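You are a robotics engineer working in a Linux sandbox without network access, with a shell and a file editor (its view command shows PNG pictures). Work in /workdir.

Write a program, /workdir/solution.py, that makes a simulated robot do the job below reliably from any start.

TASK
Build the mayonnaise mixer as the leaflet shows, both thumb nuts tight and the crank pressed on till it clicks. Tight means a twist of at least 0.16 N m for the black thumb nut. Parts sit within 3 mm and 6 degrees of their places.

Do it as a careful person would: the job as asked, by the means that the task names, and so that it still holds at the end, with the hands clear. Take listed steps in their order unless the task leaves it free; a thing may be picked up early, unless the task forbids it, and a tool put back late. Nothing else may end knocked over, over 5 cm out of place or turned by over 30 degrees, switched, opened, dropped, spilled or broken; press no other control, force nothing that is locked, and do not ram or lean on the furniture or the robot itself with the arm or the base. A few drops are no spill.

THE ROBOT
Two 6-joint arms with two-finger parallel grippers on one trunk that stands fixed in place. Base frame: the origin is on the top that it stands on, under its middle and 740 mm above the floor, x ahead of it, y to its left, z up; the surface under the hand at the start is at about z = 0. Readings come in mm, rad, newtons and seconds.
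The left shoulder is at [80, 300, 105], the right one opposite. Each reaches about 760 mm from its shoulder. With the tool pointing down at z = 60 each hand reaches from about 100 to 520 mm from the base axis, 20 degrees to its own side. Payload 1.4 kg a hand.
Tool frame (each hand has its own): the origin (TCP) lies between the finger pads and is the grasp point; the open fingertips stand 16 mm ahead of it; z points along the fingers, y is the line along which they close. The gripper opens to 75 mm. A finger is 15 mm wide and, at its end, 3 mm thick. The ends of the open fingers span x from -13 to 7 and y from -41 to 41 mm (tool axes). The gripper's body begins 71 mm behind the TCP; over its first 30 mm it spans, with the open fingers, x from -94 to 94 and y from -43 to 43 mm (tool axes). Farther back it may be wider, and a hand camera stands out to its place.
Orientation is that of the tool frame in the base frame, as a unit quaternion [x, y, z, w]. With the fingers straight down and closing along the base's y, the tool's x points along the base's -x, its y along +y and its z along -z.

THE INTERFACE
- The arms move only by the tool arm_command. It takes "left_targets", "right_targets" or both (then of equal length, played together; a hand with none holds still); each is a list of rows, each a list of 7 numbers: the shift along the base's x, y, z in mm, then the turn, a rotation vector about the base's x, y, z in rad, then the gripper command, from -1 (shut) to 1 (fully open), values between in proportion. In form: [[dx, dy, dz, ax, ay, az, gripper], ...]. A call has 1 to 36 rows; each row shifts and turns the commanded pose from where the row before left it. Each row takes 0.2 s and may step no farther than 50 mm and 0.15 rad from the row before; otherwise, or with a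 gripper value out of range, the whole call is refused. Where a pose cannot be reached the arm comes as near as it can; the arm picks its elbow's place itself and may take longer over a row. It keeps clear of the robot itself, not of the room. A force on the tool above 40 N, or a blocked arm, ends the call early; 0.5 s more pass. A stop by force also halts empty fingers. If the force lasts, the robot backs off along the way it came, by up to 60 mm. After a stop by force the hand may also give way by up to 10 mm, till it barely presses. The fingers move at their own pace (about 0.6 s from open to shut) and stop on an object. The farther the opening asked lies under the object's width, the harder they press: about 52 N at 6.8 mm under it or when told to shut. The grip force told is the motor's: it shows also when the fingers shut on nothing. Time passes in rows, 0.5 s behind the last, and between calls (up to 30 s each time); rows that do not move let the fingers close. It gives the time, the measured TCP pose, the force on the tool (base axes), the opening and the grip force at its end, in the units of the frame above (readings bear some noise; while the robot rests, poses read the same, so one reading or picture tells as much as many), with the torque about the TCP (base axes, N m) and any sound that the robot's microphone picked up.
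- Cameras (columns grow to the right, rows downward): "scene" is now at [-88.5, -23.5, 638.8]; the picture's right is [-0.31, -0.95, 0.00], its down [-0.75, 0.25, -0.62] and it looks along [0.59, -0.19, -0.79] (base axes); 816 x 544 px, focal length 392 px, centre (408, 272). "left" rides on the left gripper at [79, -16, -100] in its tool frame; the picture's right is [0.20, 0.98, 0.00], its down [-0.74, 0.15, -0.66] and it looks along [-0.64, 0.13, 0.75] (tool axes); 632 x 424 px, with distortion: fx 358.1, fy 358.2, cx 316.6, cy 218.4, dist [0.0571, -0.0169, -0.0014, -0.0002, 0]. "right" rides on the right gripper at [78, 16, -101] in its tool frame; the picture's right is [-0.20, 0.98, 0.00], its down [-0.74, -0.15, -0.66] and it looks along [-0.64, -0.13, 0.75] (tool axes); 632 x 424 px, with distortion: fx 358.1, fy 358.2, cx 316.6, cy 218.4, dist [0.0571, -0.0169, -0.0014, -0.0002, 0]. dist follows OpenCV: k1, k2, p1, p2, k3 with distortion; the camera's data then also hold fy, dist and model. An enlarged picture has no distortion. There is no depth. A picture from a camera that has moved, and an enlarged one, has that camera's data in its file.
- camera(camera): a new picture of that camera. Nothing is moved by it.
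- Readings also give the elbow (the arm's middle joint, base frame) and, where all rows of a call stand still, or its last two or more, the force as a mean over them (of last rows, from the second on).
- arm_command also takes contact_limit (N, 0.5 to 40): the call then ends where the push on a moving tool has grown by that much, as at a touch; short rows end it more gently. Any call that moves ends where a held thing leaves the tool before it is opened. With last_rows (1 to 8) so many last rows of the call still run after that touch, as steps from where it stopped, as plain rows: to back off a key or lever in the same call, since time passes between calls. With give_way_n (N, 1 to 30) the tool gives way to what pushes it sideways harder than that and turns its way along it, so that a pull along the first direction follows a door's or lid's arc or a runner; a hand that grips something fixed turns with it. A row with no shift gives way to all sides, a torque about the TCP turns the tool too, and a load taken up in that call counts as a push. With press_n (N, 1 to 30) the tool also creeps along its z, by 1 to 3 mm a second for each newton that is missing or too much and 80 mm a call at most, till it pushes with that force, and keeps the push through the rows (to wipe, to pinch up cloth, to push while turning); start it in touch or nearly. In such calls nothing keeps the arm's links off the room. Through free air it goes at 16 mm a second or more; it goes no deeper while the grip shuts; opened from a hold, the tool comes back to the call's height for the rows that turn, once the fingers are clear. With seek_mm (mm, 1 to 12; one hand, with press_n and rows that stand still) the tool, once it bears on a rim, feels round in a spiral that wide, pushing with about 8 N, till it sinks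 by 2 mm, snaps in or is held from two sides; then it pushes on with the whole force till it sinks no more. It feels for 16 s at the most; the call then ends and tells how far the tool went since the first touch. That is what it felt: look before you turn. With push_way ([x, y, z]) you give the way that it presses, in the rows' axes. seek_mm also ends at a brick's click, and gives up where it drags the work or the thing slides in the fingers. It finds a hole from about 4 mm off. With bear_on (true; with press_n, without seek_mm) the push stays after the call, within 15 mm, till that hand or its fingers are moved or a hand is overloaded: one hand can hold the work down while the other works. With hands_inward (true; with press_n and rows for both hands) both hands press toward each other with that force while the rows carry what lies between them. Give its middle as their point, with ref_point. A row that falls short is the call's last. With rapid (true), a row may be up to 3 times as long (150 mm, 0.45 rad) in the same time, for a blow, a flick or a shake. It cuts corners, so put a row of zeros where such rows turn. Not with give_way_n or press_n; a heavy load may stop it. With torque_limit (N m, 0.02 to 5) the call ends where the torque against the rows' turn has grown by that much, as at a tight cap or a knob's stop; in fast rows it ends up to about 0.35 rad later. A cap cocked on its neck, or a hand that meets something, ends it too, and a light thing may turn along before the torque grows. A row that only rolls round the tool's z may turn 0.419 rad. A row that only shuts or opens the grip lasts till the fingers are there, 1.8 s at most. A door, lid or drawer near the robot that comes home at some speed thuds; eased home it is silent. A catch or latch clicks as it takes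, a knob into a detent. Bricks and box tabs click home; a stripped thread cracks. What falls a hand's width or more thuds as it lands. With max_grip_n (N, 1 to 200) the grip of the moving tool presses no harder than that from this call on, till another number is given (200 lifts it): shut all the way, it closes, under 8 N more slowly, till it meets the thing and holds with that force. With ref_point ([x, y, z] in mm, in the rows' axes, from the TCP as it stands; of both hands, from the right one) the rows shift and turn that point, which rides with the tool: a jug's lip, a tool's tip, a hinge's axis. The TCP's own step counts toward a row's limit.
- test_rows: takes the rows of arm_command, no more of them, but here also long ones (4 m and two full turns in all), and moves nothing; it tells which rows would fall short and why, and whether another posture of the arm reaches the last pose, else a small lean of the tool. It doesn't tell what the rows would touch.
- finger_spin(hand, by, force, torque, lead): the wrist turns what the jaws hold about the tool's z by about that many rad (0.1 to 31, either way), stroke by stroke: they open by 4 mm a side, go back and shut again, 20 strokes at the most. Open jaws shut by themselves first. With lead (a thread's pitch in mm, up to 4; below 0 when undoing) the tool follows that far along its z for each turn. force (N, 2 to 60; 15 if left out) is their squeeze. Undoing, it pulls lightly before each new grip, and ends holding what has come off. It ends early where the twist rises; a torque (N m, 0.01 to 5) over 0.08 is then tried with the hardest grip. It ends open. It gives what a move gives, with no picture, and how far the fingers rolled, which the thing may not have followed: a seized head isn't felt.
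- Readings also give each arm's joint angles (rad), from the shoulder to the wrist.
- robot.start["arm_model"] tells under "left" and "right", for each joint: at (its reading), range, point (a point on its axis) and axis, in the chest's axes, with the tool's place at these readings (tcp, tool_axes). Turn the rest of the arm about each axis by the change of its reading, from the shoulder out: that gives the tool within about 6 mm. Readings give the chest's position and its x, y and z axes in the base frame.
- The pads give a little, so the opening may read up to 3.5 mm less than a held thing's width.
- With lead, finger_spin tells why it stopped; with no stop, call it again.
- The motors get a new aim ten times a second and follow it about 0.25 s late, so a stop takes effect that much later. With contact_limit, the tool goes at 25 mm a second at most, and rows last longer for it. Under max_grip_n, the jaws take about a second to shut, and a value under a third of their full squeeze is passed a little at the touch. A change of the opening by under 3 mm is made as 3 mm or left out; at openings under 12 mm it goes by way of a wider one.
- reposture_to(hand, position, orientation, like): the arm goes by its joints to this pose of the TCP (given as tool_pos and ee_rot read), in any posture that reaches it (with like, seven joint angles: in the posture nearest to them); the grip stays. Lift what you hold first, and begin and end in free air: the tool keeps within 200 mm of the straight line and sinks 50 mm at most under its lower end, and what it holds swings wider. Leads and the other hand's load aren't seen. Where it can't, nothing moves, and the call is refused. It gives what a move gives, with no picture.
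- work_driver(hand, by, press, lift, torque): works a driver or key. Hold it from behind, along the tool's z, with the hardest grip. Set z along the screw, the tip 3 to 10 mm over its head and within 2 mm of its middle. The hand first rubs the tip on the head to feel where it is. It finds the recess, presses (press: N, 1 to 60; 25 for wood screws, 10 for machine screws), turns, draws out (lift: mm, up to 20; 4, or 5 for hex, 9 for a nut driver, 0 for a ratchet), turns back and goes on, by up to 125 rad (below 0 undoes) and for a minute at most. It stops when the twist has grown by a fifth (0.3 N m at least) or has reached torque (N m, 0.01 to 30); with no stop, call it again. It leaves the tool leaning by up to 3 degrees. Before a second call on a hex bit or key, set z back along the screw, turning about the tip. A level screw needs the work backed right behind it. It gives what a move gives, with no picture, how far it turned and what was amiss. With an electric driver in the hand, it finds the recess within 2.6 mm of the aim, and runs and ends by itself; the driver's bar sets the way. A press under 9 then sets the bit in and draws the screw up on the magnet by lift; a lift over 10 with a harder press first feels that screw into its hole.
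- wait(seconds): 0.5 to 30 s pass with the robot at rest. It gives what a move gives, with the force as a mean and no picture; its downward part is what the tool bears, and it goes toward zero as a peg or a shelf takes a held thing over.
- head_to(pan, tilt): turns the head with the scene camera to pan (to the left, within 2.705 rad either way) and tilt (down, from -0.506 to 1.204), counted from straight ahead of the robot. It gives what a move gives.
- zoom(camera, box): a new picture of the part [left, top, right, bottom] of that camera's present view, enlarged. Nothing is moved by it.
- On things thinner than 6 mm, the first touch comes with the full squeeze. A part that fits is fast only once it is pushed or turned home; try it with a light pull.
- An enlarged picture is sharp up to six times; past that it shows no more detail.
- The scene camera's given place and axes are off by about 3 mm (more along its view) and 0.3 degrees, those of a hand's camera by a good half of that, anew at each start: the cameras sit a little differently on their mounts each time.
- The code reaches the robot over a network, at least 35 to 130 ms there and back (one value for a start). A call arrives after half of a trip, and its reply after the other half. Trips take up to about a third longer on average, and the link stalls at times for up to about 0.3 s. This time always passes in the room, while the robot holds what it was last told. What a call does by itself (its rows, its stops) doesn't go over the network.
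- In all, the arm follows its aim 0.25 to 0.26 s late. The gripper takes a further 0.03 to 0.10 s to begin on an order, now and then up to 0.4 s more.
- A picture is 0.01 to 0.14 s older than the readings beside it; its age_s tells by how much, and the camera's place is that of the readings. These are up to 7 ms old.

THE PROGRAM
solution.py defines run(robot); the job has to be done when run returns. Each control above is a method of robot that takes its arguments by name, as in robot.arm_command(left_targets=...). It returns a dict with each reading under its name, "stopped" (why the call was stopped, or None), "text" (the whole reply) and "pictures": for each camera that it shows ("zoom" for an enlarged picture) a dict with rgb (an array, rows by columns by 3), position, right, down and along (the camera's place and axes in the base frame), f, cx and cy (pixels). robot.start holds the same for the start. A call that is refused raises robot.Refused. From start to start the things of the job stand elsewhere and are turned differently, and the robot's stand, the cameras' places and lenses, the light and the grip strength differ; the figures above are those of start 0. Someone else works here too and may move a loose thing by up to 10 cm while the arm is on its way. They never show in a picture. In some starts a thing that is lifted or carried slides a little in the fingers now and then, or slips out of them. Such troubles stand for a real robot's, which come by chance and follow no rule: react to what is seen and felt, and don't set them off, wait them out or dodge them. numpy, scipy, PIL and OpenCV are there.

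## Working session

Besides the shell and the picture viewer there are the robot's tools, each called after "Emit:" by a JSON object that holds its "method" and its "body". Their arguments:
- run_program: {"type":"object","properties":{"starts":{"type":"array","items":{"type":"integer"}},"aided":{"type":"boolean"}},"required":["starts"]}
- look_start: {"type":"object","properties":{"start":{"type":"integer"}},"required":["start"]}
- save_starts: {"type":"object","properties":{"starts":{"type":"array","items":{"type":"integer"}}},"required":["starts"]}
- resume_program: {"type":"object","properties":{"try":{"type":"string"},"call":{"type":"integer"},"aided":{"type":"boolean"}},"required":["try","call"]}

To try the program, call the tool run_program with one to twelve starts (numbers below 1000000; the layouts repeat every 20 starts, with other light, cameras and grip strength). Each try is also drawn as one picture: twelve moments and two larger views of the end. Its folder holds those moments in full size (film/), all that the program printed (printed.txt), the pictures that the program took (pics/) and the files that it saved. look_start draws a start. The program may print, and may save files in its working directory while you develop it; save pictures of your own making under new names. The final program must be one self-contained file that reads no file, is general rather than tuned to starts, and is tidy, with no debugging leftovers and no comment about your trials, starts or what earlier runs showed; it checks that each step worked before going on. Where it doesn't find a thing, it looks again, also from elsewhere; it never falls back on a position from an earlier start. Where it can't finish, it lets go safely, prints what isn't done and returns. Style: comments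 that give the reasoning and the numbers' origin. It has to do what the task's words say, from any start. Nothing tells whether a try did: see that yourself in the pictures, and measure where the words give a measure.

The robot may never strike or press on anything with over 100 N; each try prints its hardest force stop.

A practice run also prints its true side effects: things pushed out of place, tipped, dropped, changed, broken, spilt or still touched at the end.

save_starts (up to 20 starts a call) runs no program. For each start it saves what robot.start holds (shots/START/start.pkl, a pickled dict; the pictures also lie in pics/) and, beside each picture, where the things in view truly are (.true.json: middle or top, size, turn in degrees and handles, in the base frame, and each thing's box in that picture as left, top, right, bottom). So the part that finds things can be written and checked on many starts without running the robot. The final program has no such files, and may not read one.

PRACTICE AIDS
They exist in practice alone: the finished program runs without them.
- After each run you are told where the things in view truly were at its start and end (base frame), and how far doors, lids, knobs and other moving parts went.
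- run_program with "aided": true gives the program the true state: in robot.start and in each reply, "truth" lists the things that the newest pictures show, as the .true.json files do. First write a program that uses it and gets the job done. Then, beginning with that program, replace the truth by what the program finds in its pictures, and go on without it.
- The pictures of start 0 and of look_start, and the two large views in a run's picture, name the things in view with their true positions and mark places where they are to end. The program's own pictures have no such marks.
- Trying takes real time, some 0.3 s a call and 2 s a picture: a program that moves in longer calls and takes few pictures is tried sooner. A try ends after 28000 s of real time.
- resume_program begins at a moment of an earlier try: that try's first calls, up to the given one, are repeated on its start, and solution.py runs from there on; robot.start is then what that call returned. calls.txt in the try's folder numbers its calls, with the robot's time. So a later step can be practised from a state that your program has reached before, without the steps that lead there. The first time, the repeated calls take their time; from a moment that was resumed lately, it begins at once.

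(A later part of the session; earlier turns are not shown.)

```bash
cd /workdir/dev; cat p9_job.py
```

```text
from p8_plan import *  #DEV


# ------------------------------------------------------------------ the job

PARK = np.array([-2.4, 0.35, 1.15, 1.45, np.pi / 2, 0])     # the right arm, out of the scene camera's view
WATCH = np.array([0.11, 0.09, 1.12, 1.36, 2.57, 1.91])      # the left camera looks at the stand from its side
TRIES = 6                                                   # for each part
PITCH = 1.0                                                 # mm that a nut sinks in a turn
NUT_OPENING = KINDS["nut"].holds[0][3] + 2 * SIDE_GAP
# The pads slip on a nut's ribs at 0.02 N m for each N of grip, which caps the twist at about 0.6 N m.
NUT_GRIP = 30
TIGHT = 0.28                                                # N m: the 0.16 asked for, and 0.12 for the reading's error
# What the scene camera searches: the board with a hand's width round it, and the leaflet.
WORK_PLACE = np.array([(x, y, 0) for x in (110, 580) for y in (-720, 140)]
                      + [(x, y, 150) for x in (230, 560) for y in (-500, 100)] + [(710, y, 270) for y in (-470, -40)], float)


class Job(Bench):
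    """The right hand builds. The left one only holds its camera, as the parts lie beyond its reach."""

    # ---- getting about

    def travel(self, goal, opening=None, arm=None):
        arm = arm or self.arm
        wide = arm.opening if opening is None else max(opening, arm.opening)
        way = route(self, arm, goal, wide)
        arm.follow(eased(way), opening=opening)

    def trim(self, body, goal, tolerance, point=np.zeros(3), yaw=False):
        """Take out what that point of the hand or its load is off to the side, with the wrist alone."""
        for _ in range(6):
            here = apply(body.T, point)
            miss, turned = apply(goal, point) - here, step_to(body.T, goal)[5] if yaw else None
            print('      trim', miss.round(1), np.degrees(step_to(body.T, goal)[3:]).round(1))  #DEV
            step = 0.8 * self.arm.wrist_step(here, miss, turned)
            if max(norm(miss[:2]), 100 * abs(turned or 0)) < tolerance or abs(step).max() < FINEST:
                break
            self.arm.follow([self.arm.q + step], learn=0.3)

    def bring(self, body, goal, tolerance=2.0, point=np.zeros(3), yaw=False):
        """Bring the hand or its load to that pose, through free air."""
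        arm = self.arm
        in_hand = inv(arm.tool.T) @ body.T
        goal = arm.forward(arm.posture(goal @ inv(in_hand))) @ in_hand
        for _ in range(4):
            miss = step_to(body.T, goal)
            print('      bring', miss[:3].round(1), np.degrees(miss[3:]).round(1))  #DEV
            if norm(miss[:2]) < 2.5 and abs(miss[2]) < max(tolerance, 1.5) and norm(miss[3:]) < deg(1.5):
                break
            arm.follow(arm.line(goal @ inv(in_hand)))
            if norm(step_to(body.T, goal)[:3]) > 11 + 0.1 * norm(miss[:3]):
                raise Upset("something is in the hand's way")
        self.trim(body, goal, tolerance, point, yaw)

    # ---- getting ready

    def fit_camera_to_fingers(self):
        """The camera sits a little differently each time; the open fingers in its picture tell how."""
        arm = self.arm
        fingers = [Body("finger", finger_outline(side), pose(Y * side * arm.opening / 2), arm.tool) for side in (1, -1)]
        before = arm.camera.local  #DEV
        _, seen = fit([Picture(self.robot.start["pictures"]["right"], arm.camera)], fingers, {arm.camera: loose(1.7, 0.17)}, [], 12)
        print('camera', step_to(before, arm.camera.local).round(3), list(seen.values()))  #DEV

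    def get_ready(self):
        arm, watcher = self.arm, self.watcher
        self.fit_camera_to_fingers()
        arm.follow(eased([arm.q, PARK]))
        self.robot.head_to(pan=-0.45, tilt=0.85)
        self.head.T = camera_pose(self.robot.camera(camera="scene")["pictures"]["scene"])
        picture = self.enlarged("scene", WORK_PLACE, 0.5)
        self.find_fixtures(picture)
        if not self.fixtures:
            raise Upset("the stand isn't to be seen")
        self.find_parts(picture, 110)
        record("survey", [picture], self.things(), self.blockers())  #DEV
        pictures = [picture]
        # Till its camera has placed it, a hand may be 25 mm off, so the first look is from high up.
        overview = pose(self.stand.T[:3, 3] + [-40, -215, 225], rot(Z * -0.7) @ rot(-Y * 0.35) @ rot(Z * 1.6) @ DOWN)
        for hand, posture, opening in ((watcher, WATCH, 3), (arm, arm.posture(overview), FULL_OPENING)):
            self.travel(posture, opening, hand)
            pictures.append(self.picture(hand.side))
            sure = self.place_camera(hand, pictures[-1])
            print(hand.side, sure, np.degrees(hand.inverse(hand.tool.T) - hand.read).round(1))  #DEV
        # Seen from three sides, things are placed better than from one.
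        free = {part: doubt_at_rest(part) for part in self.parts if part.known}
        free.update({self.head: loose(1, 0.1), watcher.tool: loose(4, 0.5), arm.tool: loose(4, 0.5), self.leaflet: loose(3, 1),
                     self.stand: loose(1, 0.01, z=0.01, yaw=0.5), self.board: loose(1, 0.01, z=0.01, yaw=0.5)})
        fit(pictures, self.things(), free, self.blockers(), 8)
        record("three views", pictures, self.things(), self.blockers())  #DEV
        for hand in (watcher, arm):
            hand.learn_offset()
        print('offset', np.degrees(arm.offset).round(1))  #DEV

    # ---- finding things again

    def take_stock(self, wanted):
        """With the arm out of the way, see where everything is now. If the wanted part doesn't
        show, the other cameras look for it."""
        self.travel(PARK)
        picture = self.enlarged("scene", WORK_PLACE, 0.5)
        self.check_fixtures(picture)
        self.check_parts(picture)
        self.find_parts(picture, 110)
        record("stock", [picture], self.things(), self.blockers())  #DEV
        spots = apply(self.board.T, list(itertools.product((-130, 0, 130), (-320, -160, 0, 160, 300), [BOARD_TOP])))
        # First where the scene camera can't see, and near where the part last was.
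        covered = hidden(spots, self.head.T[:3, 3], self.blockers())
        for spot in spots[np.argsort(norm(spots - middle_of(wanted), axis=1) - 200 * covered)]:
            if wanted.known:
                return
            posture = view_of(self, spot)
            if posture is not None:
                self.travel(posture, FULL_OPENING)
                self.look()
                picture = self.picture("right")
                self.find_parts(picture, 200)
                record("search", [picture], self.things(), self.blockers())  #DEV

    def back_off(self):
        """Draw the fingers back, or else lift them."""
        arm = self.arm
        for goal in (arm.tool.T @ up(-AWAY), up(AWAY) @ arm.tool.T, arm.tool.T @ up(-AWAY / 2)):
            if arm.room(arm.inverse(goal)) > 0:
                return arm.follow(arm.line(goal, 5), learn=0)

    def free_hand(self):
        """After an upset: put what the fingers still hold back where it was, and get clear."""
        arm, part = self.arm, self.arm.held
        arm.relax()
        if part and part.caught:
            self.let_go(part, part.bearer)
        elif part and arm.opening > max(arm.grip - 3, 1.5) and part.came_from is not None:
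            stop, part.came_from = part.came_from, None         # it is tried only once
            arm.follow(arm.line(up(lift_for(self, part)) @ arm.tool.T, 4), learn=0)
            self.see(part, loose(4, 8))
            self.set_down(part, stop)
        elif part:
            self.let_go(part, None)
            part.known = False
        else:
            arm.send([arm.aim], opening=arm.opening + 9)
            self.back_off()

    # ---- taking a part

    def see(self, part, doubt, point=None, guess=None):
        """Measure the part's pose anew; it has to be there."""
        subjects = {part: doubt}
        if point is not None and isinstance(part.bearer, Part):
            subjects[part.bearer] = loose(0.4, 0.5, z=0.2, yaw=2 if part.bearer.kind.spins else 0.3)
        before = part.T
        self.look(subjects, point, guess)
        d = step_to(before, part.T); print('      part', d[:3].round(1), np.degrees(d[3:]).round(1), 'at', middle_of(part).round(1))  #DEV
        if self.seen.get(part, 0) < 0.55:
            part.T = before
            part.known = part is self.arm.held
            raise Upset(f"the {part.name} isn't where it was")
        if point is not None and self.seen.get(self.stand, 1) < 0.45:
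            raise Upset("the stand isn't where it was")

    def take(self, part, grasp, width):
        arm = self.arm
        print('   grasp', grasp[:3, 3].round(), (part.T @ grasp)[:3, 2].round(2), 'q', arm.inverse(part.T @ grasp).round(2))  #DEV
        self.travel(arm.posture(part.T @ grasp @ up(-BACK)), width + 2 * SIDE_GAP)
        for back, nearer in ((BACK, 22), (22, 0)):
            self.see(part, doubt_at_rest(part))
            self.bring(arm.tool, part.T @ grasp @ up(-back), 3)
            self.bring(arm.tool, part.T @ grasp @ up(-nearer), 3 if nearer else 1.5)
        part.failed.append(arm.tool.T)
        arm.send([arm.aim], opening=0, max_grip_n=200)
        print('   opening', arm.opening, width, arm.reply['right_finger_force'])  #DEV
        if not -min(4.5, 0.8 * width) < arm.opening - width < 2.5:
            raise Upset(f"the fingers didn't close on the {part.name} as they should")
        height, part.came_from = lift_for(self, part), part.T
        part.attach(arm.tool)
        arm.held, arm.grip = part, arm.opening
        # The jaws have pushed it to their middle.
        part.local = pose(-Y * apply(part.local, grasp[:3, 3])[1]) @ part.local
        if not part.caught:
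            arm.follow(arm.line(up(height) @ arm.tool.T, 4), learn=0)
        self.see(part, loose(1.5, 3))

    # ---- putting it down

    def let_go(self, part, bearer):
        arm = self.arm
        arm.relax()
        part.attach(bearer)
        arm.held = None
        arm.send([arm.aim], opening=arm.opening + 9)
        self.back_off()

    def set_down(self, part, stop):
        """Put the part down on the board, or back where it was."""
        arm, height = self.arm, lift_for(self, Body("", part.shape, stop))
        self.travel(arm.posture(up(height + 3) @ stop @ inv(part.local)))
        for gap in (height, 4):
            self.see(part, loose(1.5, 2))
            self.bring(part, up(gap) @ stop, 1.5)
        arm.follow(arm.line(up(stop[2, 3] - part.T[2, 3] - 1.5) @ arm.tool.T, 2), learn=0)
        self.let_go(part, None)
        part.T = stop
        self.see(part, doubt_at_rest(part))

    # ---- putting it in its place

    def over_seat(self, part, height):
        """The pose at that height over the seat that is nearest to the part's own, and the point of
        the part that is then level with the first thing that it has to go into or over."""
        seat = part.place @ up(height)
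        yaw = rotvec(inv(seat) @ part.T)[2] if part.kind.spins else 0
        tilt = min(part.kind.play, key=lambda tilt: abs(rotvec(inv(seat) @ part.T)[0] - deg(tilt)))
        return (seat @ turn(Z * yaw) @ turn(X * deg(tilt)),
                Z * np.clip(part.kind.guides[0] - height, 0, part.shape.skin[:, 2].max()))

    def line_up(self, part, height):
        for _ in range(3):
            goal, point = self.over_seat(part, height)
            self.bring(part, goal, 1, point, not part.kind.spins)
            self.see(part, loose(0.7, 1), apply(part.T, point))
            goal, point = self.over_seat(part, height)
            miss = step_to(part.T @ pose(point), goal @ pose(point))
            print('    lined up?', miss[:3].round(1), np.degrees(miss[3:]).round(1))  #DEV
            if norm(miss[:2]) < 1.5 and abs(miss[2]) < 2.5 and norm(miss[3:]) < deg(1.5):
                break
        self.trim(part, goal, 0.6, point, not part.kind.spins)

    def lower(self, part, height, stride):
        """Lower the part lightly to that height, or till something bears it."""
        arm, idle = self.arm, 0
        while part.height > height + 1 and idle < 2:
            before = part.height
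            goal, point = self.over_seat(part, max(before - stride, height - 1))
            shift = apply(goal, point) - apply(part.T, point)
            arm.follow(arm.line(pose(shift) @ arm.tool.T, 2), learn=0, force=-2.0 * idle * Z)
            idle = 0 if before - part.height > 0.7 else idle + 1
            goal, point = self.over_seat(part, part.height)
            print('      lower', round(part.height, 1), (apply(goal, point) - apply(part.T, point))[:2].round(1), arm.reply['right_ft_force'])  #DEV

    def wriggle(self, part):
        """Turn the part to and fro under a light push: that frees a tight bore, and lets teeth mesh."""
        arm = self.arm
        path = arm.inverse(np.array([part.T @ turn(Z * yaw) @ inv(part.local) for yaw in deg([-5, -10, -15, -10, -5, 0, 5, 10, 15, 10, 5, 0])]))
        path = path[(arm.room(path) > 0) & (np.min(gaps(self, arm, path, arm.opening, [part])[:2], 0) > 0)]
        if len(path):
            arm.follow(path, learn=0, force=-3 * Z)
            arm.relax()
        print('      wriggle', len(path), round(part.height, 1))  #DEV

    def seat(self, part):
        """Thread the part over each of its guides in turn: by eye, and where it sticks, by feel."""
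        guides = part.kind.guides
        for guide, goal in zip(guides, [guide + HOVER for guide in guides[1:]] + [part.kind.catch]):
            for attempt in range(4):
                if part.height > guide - 2:
                    self.line_up(part, guide + HOVER)
                    self.lower(part, max(guide - 4, goal), 3)
                if part.height < guide - 2:
                    self.lower(part, goal or -1, 8)
                    if part.height > goal + 1.5 and part.kind.spins:
                        self.wriggle(part)
                        self.lower(part, goal or -1, 8)
                if part.height > goal + 1.5:
                    self.arm.seek()
                    self.see(part, loose(1.5, 2), middle_of(part))
                    print('      height', round(part.height, 1))  #DEV
                if part.height < goal + 2.5:
                    break
                if attempt:
                    self.bring(part, self.over_seat(part, guide + HOVER)[0], 3)
            else:
                raise Upset(f"the {part.name} doesn't go in")

    def carry(self, part, width):
        """Carry the part over its seat."""
        arm, grasp, height = self.arm, inv(part.local), part.kind.guides[0] + ABOVE
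        goals, costs = part.goals()
        costs = costs + place_costs(self, part, goals, grasp, width, height, strict=False)
        if not np.isfinite(costs.min()):
            raise Upset(f"the {part.name} can't be put in as it is held")
        self.travel(raised(arm, arm.posture(up(height) @ goals[costs.argmin()] @ grasp), 12))
        self.see(part, loose(1.5, 2), part.T[:3, 3])

    def see_let_go(self, part):
        """Measure a part that was let go; it may have dropped the last bit by itself."""
        self.see(part, loose(3, 3), middle_of(part), {part: self.over_seat(part, part.kind.catch)[0]})
        print('   seated', step_to(part.place, part.T).round(2), np.round(part.miss(), 2))  #DEV

    # ---- making it fast

    def press_home(self, crank):
        """Press the crank on, harder each time, till it clicks. Push fits take 30 N at most, and
        some 6 N of each push are lost to the joints' friction."""
        arm = self.arm
        for force in (12, 20, 26, 31, 36, 40):
            if arm.clicked or arm.reply["right_ft_force"][2] > 32:
                break
            arm.push(force)
            print('      push', force, round(crank.height, 1), arm.reply['right_ft_force'], arm.clicked)  #DEV
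        arm.push(0)

    def circle_to(self, postures, end, **options):
        """Go along the stroke from wherever on it the hand is."""
        start = norm(postures - self.arm.q, axis=1).argmin()
        self.arm.follow(postures[start + 1:end + 1] if end > start else postures[end:max(start, end + 1)][::-1], **options)

    def grip_nut(self):
        self.arm.send([self.arm.aim], opening=0, max_grip_n=NUT_GRIP)
        if abs(self.arm.opening + 2 * SIDE_GAP - NUT_OPENING) > 3.5:
            raise Upset("the fingers didn't close on the nut as they should")

    def tighten(self, postures):
        """Turn the nut on in short steps till it is tight, and return the twist that it took. The same
        steps with open fingers first tell how much of the torque that is read is the joints' friction."""
        arm, friction = self.arm, {}
        first = max(len(postures) // 2 - 4, 0)
        self.circle_to(postures, first, learn=0.3)
        for step in range(first + 2, min(first + 7, len(postures))):
            self.circle_to(postures, step, learn=0)
            friction[step] = arm.twist
        self.circle_to(postures, first, learn=0.3)
        self.grip_nut()
        for step in friction:
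            self.circle_to(postures, step, learn=0)
            twist = arm.twist - friction[step]
            print('      twist', step, round(twist, 2), friction[step], arm.reply['right_ft_force'])  #DEV
            if twist > TIGHT:
                break
        arm.relax(opening=NUT_OPENING)
        return twist

    def screw_down(self, nut):
        """Turn the nut, stroke by stroke, till it is tight."""
        arm = self.arm
        tools, door = longest_stroke(self, nut)
        sinks = PITCH * STROKE_STEP * (len(tools) - 1) / (2 * np.pi)       # in each stroke
        print('   stroke', len(tools), door)  #DEV
        self.travel(arm.posture(up(nut.height) @ tools[door] @ up(-AWAY)), NUT_OPENING)
        self.see(nut, loose(1, 1))
        for back in (AWAY, 0):
            self.bring(arm.tool, up(nut.height) @ tools[door] @ up(-back))
        twist = 0
        for stroke in range(int((nut.height + 4) / sinks)):
            postures = arm.inverse(up(max(nut.height - sinks, 0)) @ tools)
            self.circle_to(postures, 0, learn=0.3)
            self.grip_nut()
            # At first a light push helps the thread to take.
            self.circle_to(postures, len(tools) - 1, learn=0, force=-2.0 * (stroke < 3) * Z, torque_limit=0.2)
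            resists = arm.reply["stopped"]
            print('      stroke', stroke, round(nut.height, 1), arm.twist, arm.reply['right_ft_force'], arm.reply['time_s'], resists)  #DEV
            arm.relax(opening=NUT_OPENING)
            nut.T = up(-np.clip(nut.height, 0, sinks)) @ nut.T
            if resists:
                twist = self.tighten(postures)
            if twist > TIGHT:
                break
            if resists or stroke % 5 == 4:
                self.see(nut, loose(1, 1))
        self.circle_to(postures, door, learn=0.3)
        self.back_off()
        if twist <= TIGHT:
            raise Upset(f"the {nut.name} doesn't get tight")
        print(f"The {nut.name} took a twist of {twist:.2f} N m.")

    # ---- all steps

    def put_in(self, part):
        for _ in range(4):
            grasp, width, stop = plan_move(self, part)
            self.take(part, grasp, width)
            if stop is None:
                break
            self.set_down(part, stop)
            part.failed.pop()
            checkpoint(self, part.name + ' again')  #DEV
        else:
            raise Upset(f"the {part.name} can't be brought to lie as it should")
        self.arm.clicked = False
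        if not part.caught:
            self.carry(part, width)
            checkpoint(self, part.name + ' carried')  #DEV
            self.seat(part)
        if part.kind is KINDS["crank"]:
            self.press_home(part)
        self.let_go(part, part.bearer)
        self.see_let_go(part)

    def build_in(self, part):
        is_nut = part.kind is KINDS["nut"]
        if not part.known:
            raise Upset(f"the {part.name} isn't to be found")
        if not (is_nut and part.caught):
            self.put_in(part)
        if is_nut and part.caught:
            self.screw_down(part)
            self.see(part, loose(1.5, 1), middle_of(part))
        if part.kind is KINDS["crank"] and not self.arm.clicked and part.height > 1:
            raise Upset("the crank hasn't clicked")
        off, askew = part.miss()
        if off > 3 or askew > deg(5):
            raise Upset(f"the {part.name} is {off:.1f} mm and {np.degrees(askew):.0f} degrees off its place")

    def build(self):
        for part in self.parts:
            for attempt in range(0 if part.done else TRIES):
                checkpoint(self, part.name)  #DEV
                try:
                    if attempt:
                        self.free_hand()
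                    if attempt or not part.known:
                        self.take_stock(part)
                    self.build_in(part)
                    part.done = True
                    break
                except Upset as upset:
                    print(f"{part.name}: {upset}")
            if not part.done:
                return

    def withdraw(self):
        """Leave with empty hands, clear of the work."""
        for step in (self.free_hand, self.free_hand, lambda: self.travel(PARK)):
            try:
                if self.fixtures and (self.arm.held or step != self.free_hand or not self.parts[-1].done):
                    step()
            except Upset as upset:
                print(f"On leaving: {upset}")


def run(robot):
    job = Job(robot)
    try:
        job.get_ready()
        job.build()
    except (Upset, robot.Refused) as upset:
        print(f"Stopping: {upset}")
    job.withdraw()
    left = [part.name for part in job.parts if not part.done]
    print(f"Not built in: {', '.join(left)}." if left else "The mixer is built.")
```

```bash
cd /workdir/dev; cat p8_plan.py
```

```text
from p7_bench import *  #DEV


# ------------------------------------------------------------------ keeping clear

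DOWN = np.diag([-1.0, 1.0, -1.0])               # tool axes with the fingers down, closing along y
JOINT_ROOM = 0.05                               # rad kept to a joint's end, for its friction and sag
BACK = 45.0                                     # the hand comes in along its fingers from this far (mm)
AWAY = 28.0                                     # and leaves as far, which takes the fingertips off any part
LIFT = 18.0                                     # a part is lifted this far before it is carried off
HOVER = 3.0                                     # mm over a hole or pin at which it is lined up
ABOVE = 2 * HOVER
FINGERS = 2 * len(FINGER_BALLS)
HEAD_COLUMN = Body("head's column", Shape().turned([(55, 0), (55, 700)]))
# test_rows shows the robot keeping its hand 60 mm from its arm's base axis; 10 more are for the readings' error.
ARM_BASE = Shape().turned([(70, -SHOULDERS["right"][2]), (70, 15)])


def up(height):
    return pose(Z * height)


def gaps(bench, arm, qs, opening, skip=()):
    """For each posture, how far the fingers, the rest of the arm and what it holds are from all else."""
    centres, radii = arm.balls(qs, opening)
    first_held = len(radii)
    other = bench.watcher if arm is bench.arm else bench.arm
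    if arm.held:
        skin, tools = apply(arm.held.local, arm.held.shape.skin), arm.forward(qs)
        centres = np.concatenate([centres, skin @ tools[:, :3, :3].swapaxes(1, 2) + tools[:, None, :3, 3]], 1)
        radii = np.r_[radii, np.zeros(len(skin))]
    least = np.full(centres.shape[:2], 100.0)
    for body in bench.things() + [other.bulk, HEAD_COLUMN]:
        if body is not arm.held and body not in skip:
            local = apply(inv(body.T), centres)
            low, high = body.shape.skin.min(0), body.shape.skin.max(0)
            near = ((local > low - 30 - radii[:, None]) & (local < high + 30 + radii[:, None])).all(-1)
            least[near] = np.minimum(least[near], body.shape.distance(local[near]))
    hand = np.r_[:first_held - sum(map(len, BALLS_ON_LINKS[:3])), first_held:len(radii)]
    upper = first_held - sum(map(len, BALLS_ON_LINKS[:3])) + np.arange(len(BALLS_ON_LINKS[0]))
    least[:, hand] = np.min([least[:, hand], ARM_BASE.distance(centres[:, hand].reshape(-1, 3) - arm.base).reshape(len(qs), -1),
                             *(norm(centres[:, hand] - centres[:, k, None], axis=2) - radii[k] for k in upper)], 0)
    least -= radii
    return least[:, :FINGERS].min(1), least[:, FINGERS:first_held].min(1), least[:, first_held:].min(1, initial=100)


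def between(a, b, step):
    return np.linspace(a, b, int(abs(b - a).max() / step) + 2)


def raised(arm, q, height):
    """A posture like q with the hand higher; it leans forward where the wrist can't keep it upright."""
    T = up(height) @ arm.forward(q)
    across = rot(Z * q[0]) @ Y
    qs = arm.inverse(np.array([moved(T, np.r_[0, 0, 0, -lean * across]) for lean in np.arange(12) * 0.1]))
    return qs[np.argmax(arm.room(qs) > 0.03)]


def route(bench, arm, goal, opening):
    """A way to that posture that keeps 20 mm from everything, or as much as its ends allow."""
    start, rng = arm.q, np.random.default_rng(0)
    ends = np.array([start, goal])
    places, room = arm.forward(ends)[:, :3, 3], np.min(gaps(bench, arm, ends, opening), 0)

    def blocked(a, b):
        qs = between(a, b, 0.025)
        needed = (np.minimum(0.7 * room, room - 1) + 0.2 * cdist(arm.forward(qs)[:, :3, 3], places)).min(1)
        return (np.min(gaps(bench, arm, qs, opening), 0) < needed.clip(None, 20)).any()

    nodes = [start, goal] + [raised(arm, start + (goal - start) * share, height)
                             for share in (0, 0.5, 1) for height in (40, 90, 150, 220)]
    verdicts = {}
    for _ in range(5):
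        nodes = [q for i, q in enumerate(nodes) if i < 2 or arm.room(q) > 0]
        # A joint's turn costs by how far it swings the hand; each corner costs a little, too.
        lengths = cdist(*[np.array(nodes) * [3, 3, 3, 1.5, 1.5, 1]] * 2) + 0.1
        while True:
            for (i, j), bad in verdicts.items():
                if bad:
                    lengths[i, j] = lengths[j, i] = 0
            before, way = dijkstra(lengths, indices=1, return_predecessors=True)[1], [0]
            while way[-1] != 1 and way[-1] >= 0:
                way.append(before[way[-1]])
            if way[-1] < 0:
                break
            for leg in zip(way, way[1:]):
                if leg not in verdicts:
                    verdicts[leg] = blocked(nodes[leg[0]], nodes[leg[1]])
                if verdicts[leg]:
                    break
            else:
                return [nodes[i] for i in way]
        more = np.array([raised(arm, start + (goal - start) * rng.integers(3) / 2 + rng.normal(0, 0.25, 6), rng.uniform(0, 200))
                         for _ in range(30)])
        more = more[arm.room(more) > 0]
        nodes += list(more[np.min(gaps(bench, arm, more, opening), 0) > 20][:12])
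    raise Upset(f"there is no free way for the {arm.side} arm")


def eased(way, step=0.09):
    """Rows along a route that start and end each leg gently, so that nothing swings out of the fingers."""
    rows = []
    for a, b in zip(way, way[1:]):
        n = int(1.5 * (abs(b - a) * [1, 1, 1, 0.7, 0.7, 0.7]).max() / step) + 2
        rows += [a + (b - a) * (1 - np.cos(np.pi * (i + 1) / n)) / 2 for i in range(n)]
    return np.array(rows)


# ------------------------------------------------------------------ choosing a grasp

SIDE_GAP = 5.0                                  # mm between each open finger and the part
TIP_GAP = 1.5                                   # mm between the fingertips and what is under them


@functools.cache
def grasps(kind):
    """Poses of the tool in the part's frame, the width held in each, and what speaks against it."""
    found = []
    for x, y, floor, width, headings, cost in kind.holds:
        for heading, lean, side in itertools.product(headings, deg(np.arange(-135, 136, 7.5)), deg(kind.sides)):
            if floor + TIP_GAP + width * abs(side) > kind.shape.skin[:, 2].max() - 3:
                continue                        # the higher finger would miss it
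            R = rot(Z * heading) @ rot(X * side) @ rot(-Y * lean) @ DOWN
            corners = np.array(list(itertools.product((FINGER[0, 1], FINGER_EDGE), (-width / 2, width / 2), [TIP])))
            place = np.array([x, y, 0]) - R @ [0, 0, TIP - 5]
            place[2] = floor + TIP_GAP - (corners @ R[2]).min()
            # The more upright the fingers, the more of their pads is on the part.
            found.append((pose(place, R), width, cost + 1.5 * abs(lean - 0.1) + 3 * abs(side)))
    for height, heading, side in itertools.product(kind.pinches, ROUND, (-1, 1)):
        R = rot(Z * heading) @ rot(X * side * np.pi / 2) @ DOWN
        found.append((pose(Z * height / 2, R) @ up(5 - TIP), height, 2.5))
    return tuple(map(np.array, zip(*found)))


def strain(bench, ways, openings, skip=(), strict=True):
    """The cost of each way of the tool (ways by steps by pose): nearness to things and to the joints'
    ends. It is infinite where the hand can't go. A strict plan keeps some room in hand, which may
    be used up once the part is held, as it never sits in the fingers quite as planned."""
    arm = bench.arm
    qs = arm.inverse(ways)
    room = arm.room(qs).min(1)
    cost = np.where(room > (JOINT_ROOM if strict else -0.01), 4 * (0.18 - room).clip(0) + 0.15 * abs(qs[:, 0, 4:] - [np.pi / 2, 0]).sum(1), np.inf)
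    for opening in np.unique(openings):
        chosen = np.isfinite(cost) & (openings == opening)
        if chosen.any():
            fingers, rest, _ = (gap.reshape(chosen.sum(), -1).min(1)
                                for gap in gaps(bench, arm, qs[chosen].reshape(-1, 6), opening, skip))
            cost[chosen] += np.where((fingers > 0.6) & (rest > 1) if strict else (fingers > -0.5) & (rest > -2),
                                     0.06 * (12 - rest).clip(0) + 0.15 * (3 - fingers).clip(0), np.inf)
    return cost


def way_in(tools, height, back=BACK):
    """The poses that a hand goes through at a place: in and out along its fingers, and straight up."""
    return np.stack([tools, *(tools @ up(-share * back) for share in (0.3, 0.6, 1)),
                     up(height / 2) @ tools, up(height) @ tools], 1)


def place_costs(bench, part, goals, grasp, width, height, strict=True):
    """The cost of bringing the part to each of the goals in that grasp."""
    held, bench.arm.held = bench.arm.held, None
    costs = strain(bench, way_in(goals @ grasp, height, AWAY), np.full(len(goals), width + 7), [part], strict)
    bench.arm.held = held
    return costs


def lift_for(bench, part):
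    """How far the part has to rise to be free: off its pin, out of its cup, or just off what it lies on."""
    if isinstance(part, Part) and part.threaded:
        return part.kind.guides[0] + ABOVE - part.height
    return 50 if overlap(part, bench.rack) > -6 else LIFT


def choose_grasp(bench, part, goals, after, height):
    """The best grasp that takes the part from where it is to one of the goals, coming from that
    height above it; after is what each goal costs later on. Gives (cost, grasp, width, goal) or None."""
    poses, widths, costs = grasps(part.kind)
    arm = bench.arm
    picks = way_in(part.T @ poses, lift_for(bench, part))
    # Cheap tests first: the hand has to come from above, and the joints have to reach.
    chosen = np.flatnonzero(picks[:, 0, 2, 2] < -0.3)
    chosen = chosen[arm.room(arm.inverse(picks[chosen])).min(1) > JOINT_ROOM]
    ends = goals @ poses[chosen, None]
    chosen = chosen[(arm.room(arm.inverse(np.stack([ends, up(height) @ ends]))).min(0) > JOINT_ROOM).any(1)]
    if not len(chosen):
        return None
    costs = costs[chosen] + strain(bench, picks[chosen, :4], widths[chosen] + 2 * SIDE_GAP)
    for tool in part.failed:
        costs += 0.7 * (norm(rotvec(picks[chosen, 0, :3, :3] @ tool[:3, :3].T), axis=1) < 0.4)
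    best = np.inf, None, None, None
    for cost, i in sorted(zip(costs, chosen)):
        if cost + np.min(after) >= best[0] - 0.15:
            break
        cost += strain(bench, picks[i, None, [0, 4, 5]].swapaxes(0, 1), widths[i, None], [part])[0]
        if np.isfinite(cost):
            total = cost + after + place_costs(bench, part, goals, poses[i], widths[i], height)
            best = min(best, (total.min(), poses[i], widths[i], goals[total.argmin()]), key=lambda plan: plan[0])
    return best if np.isfinite(best[0]) else None


def free_spots(bench, part):
    """Places on the board with room for the part and the hand round it, the best first."""
    spots = apply(bench.board.T, [(x, y, BOARD_TOP + 5) for x in range(-160, 161, 20) for y in range(-340, 341, 20)])
    spots = spots[bench.over_board(spots, part.shape.radius + 10)]
    others = [body for body in bench.things() if body not in (part, bench.board, bench.room)]
    room = np.min([body.shape.distance(apply(inv(body.T), spots + Z * z)) - z / 2 for body in others for z in (0, 40, 80)], 0)
    room -= part.shape.radius
    # The wrist has the most freedom some 370 mm from the shoulder.
    merit = room.clip(None, 60) - 0.2 * abs(norm((spots - bench.arm.base)[:, :2], axis=1) - 370)
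    best = []
    for i in np.argsort(-merit):
        if room[i] > 5 and all(norm(spots[i] - other) > 90 for other in best):
            best.append(spots[i])
    return best[:3]


def plan_move(bench, part):
    """The next move of the part: (grasp, width, stop). Where no grasp serves both for taking it and
    for building it in, it is first put down at a stop on the board, turned another way; else stop is None."""
    start, last = part.T, (*part.goals(), part.kind.guides[0] + ABOVE)
    plan = choose_grasp(bench, part, *last)
    if plan:
        return *plan[1:3], None
    for spot in free_spots(bench, part):
        stops = np.array([resting(part.shape, rot(Z * yaw) @ rot(X * deg(tilt)), spot, BOARD_TOP)
                          for tilt in part.kind.down for yaw in ROUND[::2]])
        costs, then = np.full(len(stops), np.inf), last
        for _ in range(2):
            for i in np.flatnonzero(np.isinf(costs)):
                part.T = stops[i]
                costs[i] = (choose_grasp(bench, part, *then) or [np.inf])[0]
            part.T = start
            then = stops[np.isfinite(costs)], costs[np.isfinite(costs)], LIFT
            if not len(then[0]):
                break
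            plan = choose_grasp(bench, part, *then)
            if plan:
                return plan[1:]
    raise Upset(f"the {part.name} can't be taken as it lies")


STROKE_STEP = deg(7.5)


def longest_stroke(bench, nut):
    """The tool's poses, with the nut right down, through the longest clockwise turn that the arm can
    make; and at which of them it comes and goes. The wrist can't keep the hand upright up there,
    so the hand leans, and circles about the rod."""
    poses, widths, costs = grasps(nut.kind)
    turns = np.array([nut.place @ turn(Z * yaw) for yaw in deg(270) - STROKE_STEP * np.arange(49)])
    opening, best = np.full(len(turns), widths[0] + 2 * SIDE_GAP), (3, None, None)
    for grasp, cost in zip(poses[12:25], costs[12:25]):         # those of one heading that lean by up to 45 degrees
        tools = turns @ grasp
        high = up(max(nut.height, 0)) @ tools
        free = np.isfinite(strain(bench, np.stack([tools, high], 1), opening, [nut]))
        doors = strain(bench, np.stack([high, high @ up(-AWAY)], 1), opening, [nut])
        for first, last in np.flatnonzero(np.diff(np.r_[0, free, 0])).reshape(-1, 2):
            if np.isfinite(doors[first:last].min()) and last - first - 4 * cost > best[0]:
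                best = last - first - 4 * cost, tools[first:last], doors[first:last].argmin()
    if best[1] is None:
        raise Upset(f"there is no room to turn the {nut.name}")
    return best[1:]


def view_of(bench, spot):
    """A posture in which the hand's camera looks down on that spot, past the fingers; or None."""
    arm = bench.arm
    eye, ray = arm.camera.local[:3, 3], arm.camera.local[:3, :3] @ unit(np.array([0, -0.15, 1]))
    axes = [rot(Z * heading) @ rot(Y * lean) @ DOWN for heading in ROUND for lean in (0, 0.25, 0.5, 0.75)]
    tools = np.array([pose(spot - R @ (eye + distance * ray), R) for R in axes for distance in (280, 350)])
    qs = arm.inverse(tools)
    tools, qs = (array[arm.room(qs) > 2 * JOINT_ROOM] for array in (tools, qs))
    patch = spot + ring_of(50, 5)
    views = [(hidden(patch, apply(T, eye), bench.things()).mean() + T[2, :3] @ ray, i) for i, T in enumerate(tools)]
    for _, i in sorted(views):
        if np.min(gaps(bench, arm, qs[i, None], FULL_OPENING)) > 25:
            return qs[i]
```

```bash
cd /workdir/dev; cat p7_bench.py p6_find.py
```

```text
from p6_find import *  #DEV


# ------------------------------------------------------------------ what is known of the work place

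FLAT = loose(8, 0.01, z=0.01, yaw=3)            # for a thing that lies flat, and may have slid


def plainness(body):
    return body.kind.plain if isinstance(body, Part) else PLAIN


class Bench:
    """The things on the table, the arms and the cameras, each where it was last seen to be."""

    def __init__(self, robot):
        self.robot = robot
        self.arm, self.watcher = Arm(robot, "right"), Arm(robot, "left")
        self.head = Body("scene camera", T=camera_pose(robot.start["pictures"]["scene"]))
        self.board = Body("board", Shape(4, 0.3).slab(*BOARD_HALF, BOARD_TOP, 5))
        self.rack, self.rests, self.room = (Body(name, shape, parent=self.board) for name, shape in (
            ("rack", rack_shape()), ("strap's rests", rests_shape()), ("room", room_shape())))
        self.leaflet = Body("leaflet", leaflet_shape())
        self.stand = Body("stand", stand_shape())
        self.foot = Body("stand's foot", Shape(2, 0.4).slab(120, 62, FOOT_TOP, 2), parent=self.stand)
        self.parts = parts_in_order(self.stand)
        self.fixtures = []
        self.cameras = {"scene": self.head, "right": self.arm.camera, "left": self.watcher.camera}
        self.lenses = {name: (data["f"], np.array([data["cx"], data["cy"]]), np.array(data["rgb"].shape[1::-1]))
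                       for name, data in robot.start["pictures"].items()}

    def things(self):
        return self.fixtures + [part for part in self.parts if part.known]

    def blockers(self):
        return self.things() + [self.arm.bulk, self.watcher.bulk]

    def over_board(self, points, border=0):
        return (abs(apply(inv(self.board.T), points)[..., :2]) < BOARD_HALF - border).all(-1)

    def picture(self, name):
        return Picture(self.robot.camera(camera=name)["pictures"][name], self.cameras[name])

    def enlarged(self, name, points, pixel):
        """One picture of all that lies between these points, with pixels of about that size (mm)."""
        f, centre, size = self.lenses[name]
        seen = apply(inv(self.cameras[name].T), points)
        uv = (centre + f * seen[:, :2] / np.maximum(seen[:, 2:], 50)).clip(0, size)
        tile = size / np.clip(np.median(seen[:, 2]) / f / pixel, 1.01, 6)
        middle, half = (uv.max(0) + uv.min(0)) / 2, ((uv.max(0) - uv.min(0) - tile) / 2).clip(0)
        columns, rows = (np.linspace(m - h, m + h, int(np.ceil(2 * h / (t - 3))) + 1).clip(t / 2, s - t / 2)
                         for m, h, t, s in zip(middle, half, tile, size))
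        tiles = [self.robot.zoom(camera=name, box=np.r_[at - tile / 2, at + tile / 2].tolist())["pictures"]["zoom"]
                 for at in np.array(list(itertools.product(columns, rows)))]
        return Picture(paste(tiles), self.cameras[name])

    def fit_best(self, pictures, bodies, judged, free, tries):
        """Fit in each of the ways given, as (reach, {frame: pose to begin from}), till the judged
        bodies show as plainly as they should. Keeps the best fit and returns how plain they are in it."""
        before = {frame: frame.local for frame in free}
        results = [(0, before, {})]
        for reach, starts in tries:
            for frame in free:
                frame.local = before[frame]
            for frame, T in starts.items():
                frame.T = T
            _, seen = fit(pictures, bodies, free, self.blockers(), reach, before)
            self.seen = {body: share / plainness(body) for body, (share, count) in seen.items() if count > 25}
            found, due = np.sum([(share * count, plainness(body) * count) for body, (share, count) in seen.items()
                                 if body in judged] + [(0, 5)], 0)
            results.append((found / due, {frame: frame.local for frame in free}, self.seen))
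            if found / due > 0.85:
                break
        score, poses, self.seen = max(results, key=lambda result: result[0])
        for frame in free:
            frame.local = poses[frame]
        if len(results) > 2: print('      tries', [round(float(r[0]), 2) for r in results[1:]])  #DEV
        return score

    def in_view(self, picture):
        return [body for body in self.things() if len(body.shape.edges(1e3 * X))
                and picture.shows(middle_of(body), -body.shape.radius / max(picture.pixel(middle_of(body)), 0.05))]

    def place_camera(self, arm, picture):
        """Find from its camera's picture where the hand truly is. Returns how sure that is."""
        bodies = [body for body in self.in_view(picture) if body is not arm.held]
        doubt = arm.doubt()

        def tries():
            yield 10, {}
            yield from ((10, {arm.tool: T}) for T in aim_camera(picture, arm.tool, bodies, self.blockers(), doubt + loose(3, 0.7)))

        return self.fit_best([picture], bodies, bodies, {arm.tool: doubt}, tries()) if bodies else 0

    def look(self, subjects=(), point=None, guess=None):
        """Measure where the hand is, and the subjects: a dict of bodies and how far each may be off.
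        With a point, the two far cameras look there as well. They stand at right angles, so that
        each sees the way that the other can't. guess: where else the subjects may well be.
        Leaves in self.seen how plainly each body showed."""
        arm, pictures = self.arm, [self.picture("right")]
        before = arm.tool.T  #DEV
        sure = self.place_camera(arm, pictures[0])
        free = {arm.tool: loose(1.5, 0.4), self.stand: loose(0.3, 0.02, z=0.02, yaw=0.1)}
        if point is not None:
            pictures += [self.enlarged(name, point[None], 0.3) for name in ("scene", "left")]
            free.update({self.head: loose(0.2, 0.02), self.watcher.tool: loose(0.3, 0.05)})
        bodies = list(dict.fromkeys(body for picture in pictures for body in self.in_view(picture)))
        free.update({body: loose(0.5, 0.2, z=0.1, yaw=1) for body in bodies if body in self.parts and body.parent is None})
        free.update(subjects)
        self.fit_best(pictures, bodies, list(subjects) or bodies, free, [(6, {}), *[(8, guess)] * bool(guess), (14, {}), (30, {})])
        if point is not None and self.seen.get(self.stand, 1) < 0.7:        # it may have been nudged
            built = [body for body in bodies if body.rides_on(self.stand)]
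            self.fit_best(pictures, bodies, built, {**free, self.stand: FLAT, arm.tool: loose(5, 1)}, [(14, {}), (30, {})])
        if sure > 0.5:
            arm.learn_offset()
        else:
            arm.place_tool()
        n = record(" ".join(b.name for b in subjects), pictures, self.things(), self.blockers())  #DEV
        d = step_to(before, arm.tool.T); print(f'    look {n} sure {sure:.2f} hand', d[:3].round(1), 'offset', np.degrees(arm.offset).round(1), {b.name: round(float(self.seen.get(b, -1)), 2) for b in [*subjects, self.stand]})  #DEV

    def grey(self, picture):
        """The board's colour in this picture, by which the light's cast is told."""
        points = apply(self.board.T, [(x, y, BOARD_TOP) for x in range(-150, 151, 10) for y in range(-330, 331, 10)])
        points = points[picture.shows(points)]
        points = points[~hidden(points, picture.camera.T[:3, 3], self.blockers())]
        return np.median(picture.sample(picture.log, picture.project(points)) if len(points) else picture.log[::9, ::9].reshape(-1, 3), 0)

    def lay(self, part, eye):
        """Slide a loose part along its line of sight till it rests on what is under it."""
        leaning = part.kind.leans and 0.3 < abs(part.T[2, 2]) < 0.97
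        for bearer, level in ((self.foot, BOARD_TOP + FOOT_TOP), (self.rests, REST_TOP), (self.board, BOARD_TOP), (None, 0)):
            ray = middle_of(part) - eye
            part.T = pose(ray * (level - lowest(part.shape, part.T)) / ray[2]) @ part.T
            # Only a long part reaches from one rest to the other; the others bear what has its middle on them.
            if bearer is self.rests:
                borne = part.shape.radius > 70 and overlap(Body("", part.shape, pose(-2 * Z) @ part.T), bearer) > 1
            else:
                borne = bearer and bearer.shape.distance(apply(inv(bearer.T), [[*middle_of(part)[:2], level - 5]]))[0] < 0
            if borne and not leaning:
                break

    def find_stand(self, search):
        both = stand_shape().slab(120, 62, FOOT_TOP, 2)
        found = [search.shifted(both, pose((x, y, BOARD_TOP), rot(Z * yaw)), 70, 3.5)
                 for x in (220, 340, 460) for y in (-430, -310, -190, -70) for yaw in deg(np.arange(-120, -59, 4))]
        return max(found, key=lambda item: item[0])[1]

    def find_fixtures(self, picture):
        """Find the stand, and from it the board under it and the leaflet behind it."""
        search = Search(picture, [self.arm.bulk], np.array([350, -250, 0]))
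        self.stand.T = self.find_stand(search)
        fit([picture], [self.stand, self.foot], {self.stand: FLAT}, [self.stand, self.foot], 24)
        # The board's middle lies some 80 mm behind the stand, and the leaflet leans back at its far edge.
        for body, start in ((self.board, pose((0, 80, -BOARD_TOP), rot(Z * np.pi / 2))),
                            (self.leaflet, pose((0, 257, 4 - BOARD_TOP), rot(Z * np.pi / 2) @ rot(Y * 0.509)))):
            found = [search.shifted(body.shape, self.stand.T @ pose((dx, dy, 0)) @ moved(start, np.r_[0, 0, 0, Z * yaw]), 25, 2.5)
                     for dx in (-80, -40, 0, 40, 80) for dy in (-40, 0, 40) for yaw in deg(np.arange(-6, 6.1, 1.5))]
            body.T = max(found, key=lambda item: item[0])[1]
            fit([picture], [body], {body: FLAT}, [self.stand, self.foot, self.arm.bulk], 24)
        bodies = [self.stand, self.foot, self.board, self.rack, self.leaflet]
        # The table is level and the sizes are known, which tells the camera's height and tilt.
        for reach in (32, 10):
            _, seen = fit([picture], bodies, {self.stand: FLAT, self.board: FLAT, self.leaflet: loose(5, 1.5),
                                              self.head: loose(0.01, 0.3, z=6, yaw=0.01)}, bodies + [self.arm.bulk], reach)
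        print({b.name: np.round(s, 2) for b, s in seen.items()})  #DEV
        if seen[self.stand][0] > SURE * PLAIN:
            self.fixtures = bodies + [self.rests, self.room]

    def check_fixtures(self, picture):
        """The board and the stand are loose, too."""
        self.fit_best([picture], [self.board, self.rack], [self.board, self.rack], {self.board: FLAT}, [(6, {}), (24, {})])

        def tries():
            yield from ((6, {}), (24, {}))
            yield 24, {self.stand: self.find_stand(Search(picture, [self.arm.bulk], self.stand.T[:3, 3]))}

        bodies = [body for body in self.things() if body.rides_on(self.stand)]
        if self.fit_best([picture], bodies, bodies, {self.stand: 100 * FLAT}, tries()) < 0.6:
            raise Upset("the stand isn't to be seen")

    def check_parts(self, picture):
        """Forget the places of the loose parts that this picture would show there, but doesn't."""
        for part in self.parts:
            if part.known and not part.done and len(visible_edges(part, picture, self.blockers())) \
                    > 0.6 * len(visible_edges(part, picture, [], border=-np.inf)):
                part.known = self.fit_best([picture], [part], [part], {part: doubt_at_rest(part)}, [(6, {}), (16, {})]) > 0.6

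    def find_parts(self, picture, border):
        """Look for the parts that are missing, on the board and within border (mm) of it."""
        search = Search(picture, self.blockers(), self.stand.T[:3, 3], self.grey(picture))
        # Large and plain things first: what they explain can't be mistaken for something else.
        for fallen, kind in itertools.product((0, 1), sorted(KINDS.values(), key=lambda kind: -kind.shape.radius)):
            missing = [part for part in self.parts if part.kind is kind and not part.known]
            if not missing:
                continue
            cell = 110 if kind.shape.radius > 100 else 70
            xs, ys = (np.linspace(cell / 2 - half, half - cell / 2, int(2 * half / cell) + 1) for half in BOARD_HALF + border)
            cells = [c for c in apply(self.board.T, list(itertools.product(xs, ys, [BOARD_TOP])))
                     if picture.shows(c, -60) and (not kind.tint or search.coloured(c, cell, kind.tint[0]))]
            starts = [resting(kind.shape, R, c, BOARD_TOP) for c in cells for R in rests(kind, kind.tilts[fallen])]
            found = self.likely(search, missing[0], starts, cell)
            if kind.leans and not fallen:
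                found += self.likely(search, missing[0], self.leaning(kind), cell)
            for _, T in sorted(found, key=lambda item: -item[0]):
                if missing:
                    part = missing[0]
                    part.T = T
                    # It is judged anew, as its twin may have taken those edges meanwhile.
                    score = search.support(part)
                    free = self.has_room(part, 3)
                    if DEBUG or score > .55: print('  ', part.name, round(score, 2), middle_of(part).round(), round(np.degrees(angle(T[:3, 2], Z))), free)  #DEV
                    if score > SURE and free:
                        part.known = True
                        search.explain(missing.pop(0))

    def has_room(self, part, tolerance):
        return all(overlap(part, other) < tolerance for other in self.things() if other not in (part, self.board))

    def leaning(self, kind):
        """Poses in which a flat part leans on the board's edges, with its low side on the table."""
        starts = []
        for axis, side in itertools.product((0, 1), (-1, 1)):
            out, along = side * self.board.T[:3, axis], self.board.T[:3, 1 - axis]
            for s, tilt in itertools.product(np.arange(35 - BOARD_HALF[1 - axis], BOARD_HALF[1 - axis], 70), (22, 35, 47, 59)):
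                middle = self.board.T[:3, 3] + out * (BOARD_HALF[axis] + 8) + along * s
                starts += [resting(kind.shape, rot(np.cross(Z, out) * deg(tilt)) @ rot(Z * yaw), middle, 0) for yaw in kind.yaws]
        return starts

    def likely(self, search, part, starts, cell):
        """The few best poses for the part near those starts, each fitted and scored."""
        kind, picture = part.kind, search.picture
        grain = np.clip(kind.shape.radius / 38, 1, 3)
        found = sorted((search.shifted(kind.shape, T, 0.62 * cell, grain, kind.tint) for T in starts), key=lambda item: -item[0])
        tried, scored = [], []
        for rough, T in found[:300]:
            part.T = T
            if len(scored) == 10 or any(norm(step_to(T, other) * [1, 1, 1, 30, 30, 30]) < 12 for other in tried):
                continue
            tried.append(T)
            if not self.has_room(part, 6) or hidden(apply(T, kind.shape.skin), search.eye, search.known).mean() > 0.8:
                continue
            for reach in (8 * grain, 6, 4):
                self.lay(part, search.eye)
                fit([picture], [part], {part: doubt_at_rest(part)}, search.known, reach)
                line_up_teeth(part, [picture], search.known)
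            score = search.support(part)
            scored.append((score, part.T))
            if DEBUG: print('      cand', round(rough, 2), round(score, 2), middle_of(part).round(), round(np.degrees(angle(part.T[:3, 2], Z))))  #DEV
        return scored
DEBUG=0 #DEV
from p5_arm import *  #DEV


# ------------------------------------------------------------------ finding things in a picture

# Each colour against the board's grey, on the log scale: brightness, red less green, green less blue.
TINTS = {"green": (-0.07, -0.28, 0.18), "brass": (-0.33, 0.26, 0.72), "red": (-0.2, 0.9, 0.03),
         "black": (-0.6, 0.03, -0.03), "cream": (0.35, 0.08, 0.07), "steel": (0.5, 0.05, -0.01)}
SURE = 0.68         # a thing is there if it shows this much of what it should; clutter gives up to 0.6


def likeness(colours, grey, tint):
    """How well (0..1) these colours go with the tint; strong colours may stray farther."""
    r, g, b = np.moveaxis(colours - grey, -1, 0)
    light, warm, yellow = TINTS[tint]
    spread = 0.06 + 0.3 * np.hypot(warm, yellow)
    return np.exp(-0.5 * (((r + g + b) / 3 - light) ** 2 / 0.3 ** 2
                          + ((r - g - warm) ** 2 + (g - b - yellow) ** 2) / spread ** 2))


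def paste(tiles):
    """One picture of the enlarged parts of one view."""
    centres = np.array([(tile["cx"], tile["cy"]) for tile in tiles])
    centre = centres.max(0)
    size = np.ceil(centre - centres.min(0)).astype(int) + tiles[0]["rgb"].shape[1::-1]
    rgb = np.zeros((size[1], size[0], 3), np.uint8)
    for tile, shift in zip(tiles, centre - centres):
        cv2.warpAffine(tile["rgb"], np.c_[np.eye(2), shift], tuple(size), rgb, cv2.INTER_LINEAR, cv2.BORDER_TRANSPARENT)
    return dict(tiles[0], rgb=rgb, cx=centre[0], cy=centre[1])


def middle_of(body):
    return apply(body.T, body.shape.middle)


def lowest(shape, T):
    return apply(T, shape.skin)[:, 2].min()


def resting(shape, R, middle, level):
    """The pose with these axes whose middle is over that point and whose lowest point is at that level."""
    T = pose(np.r_[middle[:2], 0] - R @ shape.middle, R)
    return pose(Z * (level - lowest(shape, T))) @ T


class Search:
    """Looks for things in one picture, leaving out the edges of those that are known already."""

    def __init__(self, picture, known, centre, grey=None):
        self.picture, self.known, self.grey = picture, list(known), grey
        self.eye, self.pixel = picture.camera.T[:3, 3], max(picture.pixel(centre), 0.1)
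        self.unexplained = np.ones(picture.size[::-1], np.uint8)
        self.cache = {}
        for body in known:
            self.explain(body)

    def explain(self, body):
        if body not in self.known:
            self.known.append(body)
        edges = visible_edges(body, self.picture, self.known, 1)
        for u, v in self.picture.project(apply(body.T, edges[:, :3])):
            cv2.circle(self.unexplained, (int(u), int(v)), 3, 0, -1)
        self.cache = {key: maps for key, maps in self.cache.items() if key[1]}

    def maps(self, shrink, tint=None):
        if (shrink, tint) not in self.cache:
            edges = self.picture.edge_maps(shrink)
            small = [cv2.resize(image, edges.shape[:0:-1], interpolation=cv2.INTER_AREA)
                     for image in (self.picture.log, self.unexplained.astype(np.float32))]
            self.cache[shrink, tint] = likeness(small[0], self.grey, tint)[None] if tint else edges * small[1]
        return self.cache[shrink, tint]

    def coloured(self, point, reach, tint):
        """Is there any of that colour within reach (mm) of the point?"""
        u, v = self.picture.project(point) / 4
        r = reach / self.picture.pixel(point) / 4
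        window = self.maps(4, tint)[0, max(int(v - r), 0):max(int(v + r), 0), max(int(u - r), 0):max(int(u + r), 0)]
        return (window > 0.5).sum() > 8

    def shifted(self, shape, T, reach, grain, tint=None):
        """The best place for the shape within reach (mm) of T, at the same height, and its score.
        grain is about the size (mm) of the smallest detail that counts."""
        picture, probe = self.picture, Body("", shape, T)
        middle = middle_of(probe)
        shrink = int(np.clip(round(grain / self.pixel), 1, 12))
        edges = visible_edges(probe, picture, [], 2.5 * shrink, -np.inf)
        if len(edges) < 12:
            return -1, T
        points, steps = apply(T, edges[:, :3]), int(reach / picture.pixel(middle) / shrink) + 1
        score = slide(self.maps(shrink), (picture.project(points) + 0.5) / shrink - 0.5,
                      way_of(picture.normals(points, edges[:, 3:] @ T[:3, :3].T)), steps)
        if tint:
            uv = (picture.project(apply(T, tint[1])) + 0.5) / shrink - 0.5
            score *= 0.3 + 0.7 * slide(self.maps(shrink, tint[0]), uv, np.zeros(len(uv), int), steps)
        v, u = np.unravel_index(score.argmax(), score.shape)
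        ray = picture.ray(picture.project(middle) + shrink * (np.array([u, v]) - steps))
        return score[v, u], pose(self.eye + ray * (middle[2] - self.eye[2]) / ray[2] - middle) @ T

    def support(self, body):
        """The share of the body's edges that are in the picture and belong to nothing else. It is taken
        in the direction where it is worst, as one long line would match half of any thin thing."""
        match = Match(body, self.picture, self.known, 3)
        if len(match.edges) < 12:
            return 0
        fresh = self.picture.sample(self.unexplained, match.uv) > 0
        normals, sure = match.normals[fresh], match.misses(0.8)[2][fresh]
        share = eigvalsh((normals.T * sure) @ normals, normals.T @ normals + 2 * np.eye(2))[0]
        in_view = fresh.sum() / len(visible_edges(body, self.picture, [], border=-np.inf))
        tint = body.kind.tint
        colour = 1 if not tint else likeness(self.picture.sample(
            self.picture.log, self.picture.project(apply(body.T, tint[1]))), self.grey, tint[0]).mean()
        return share / body.kind.plain * min(1, 2 * in_view) * min(1, 0.5 + colour)


def rests(kind, tilts):
    """The axes with which a part of that kind can lie at these tilts."""
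    return [rot(Z * yaw) @ rot(X * deg(tilt)) for tilt in tilts
            for yaw in (kind.yaws if tilt % 180 == 0 or len(kind.yaws) > 3 else np.arange(48) * np.pi / 24)]


def line_up_teeth(part, pictures, blockers):
    """Turn a gear about its axis to where its teeth lie best on those in the pictures."""
    if part.kind.teeth:
        start, tried = part.local, []
        for yaw in np.arange(-3, 3) * np.pi / 3 / part.kind.teeth:
            part.local = start @ turn(Z * yaw)
            matches = [Match(part, picture, blockers, 3) for picture in pictures]
            tried.append((sum(m.misses(0.8)[2].sum() for m in matches if len(m.edges)), -abs(yaw), yaw))
        part.local = start @ turn(Z * max(tried)[2])


def doubt_at_rest(part):
    """How unsure the pose of a loose part is: one that stands has no choice of height and tilt."""
    if abs(part.T[2, 2]) > 0.995:
        return loose(3, 0.7, z=0.4, yaw=4)
    return loose(3, 6 if part.kind.leans else 3, z=1, yaw=5)


def overlap(a, b):
    """How deep (mm) two bodies reach into each other."""
    return max(-one.shape.distance(apply(inv(one.T) @ other.T, other.shape.skin)).min() for one, other in ((a, b), (b, a)))
```

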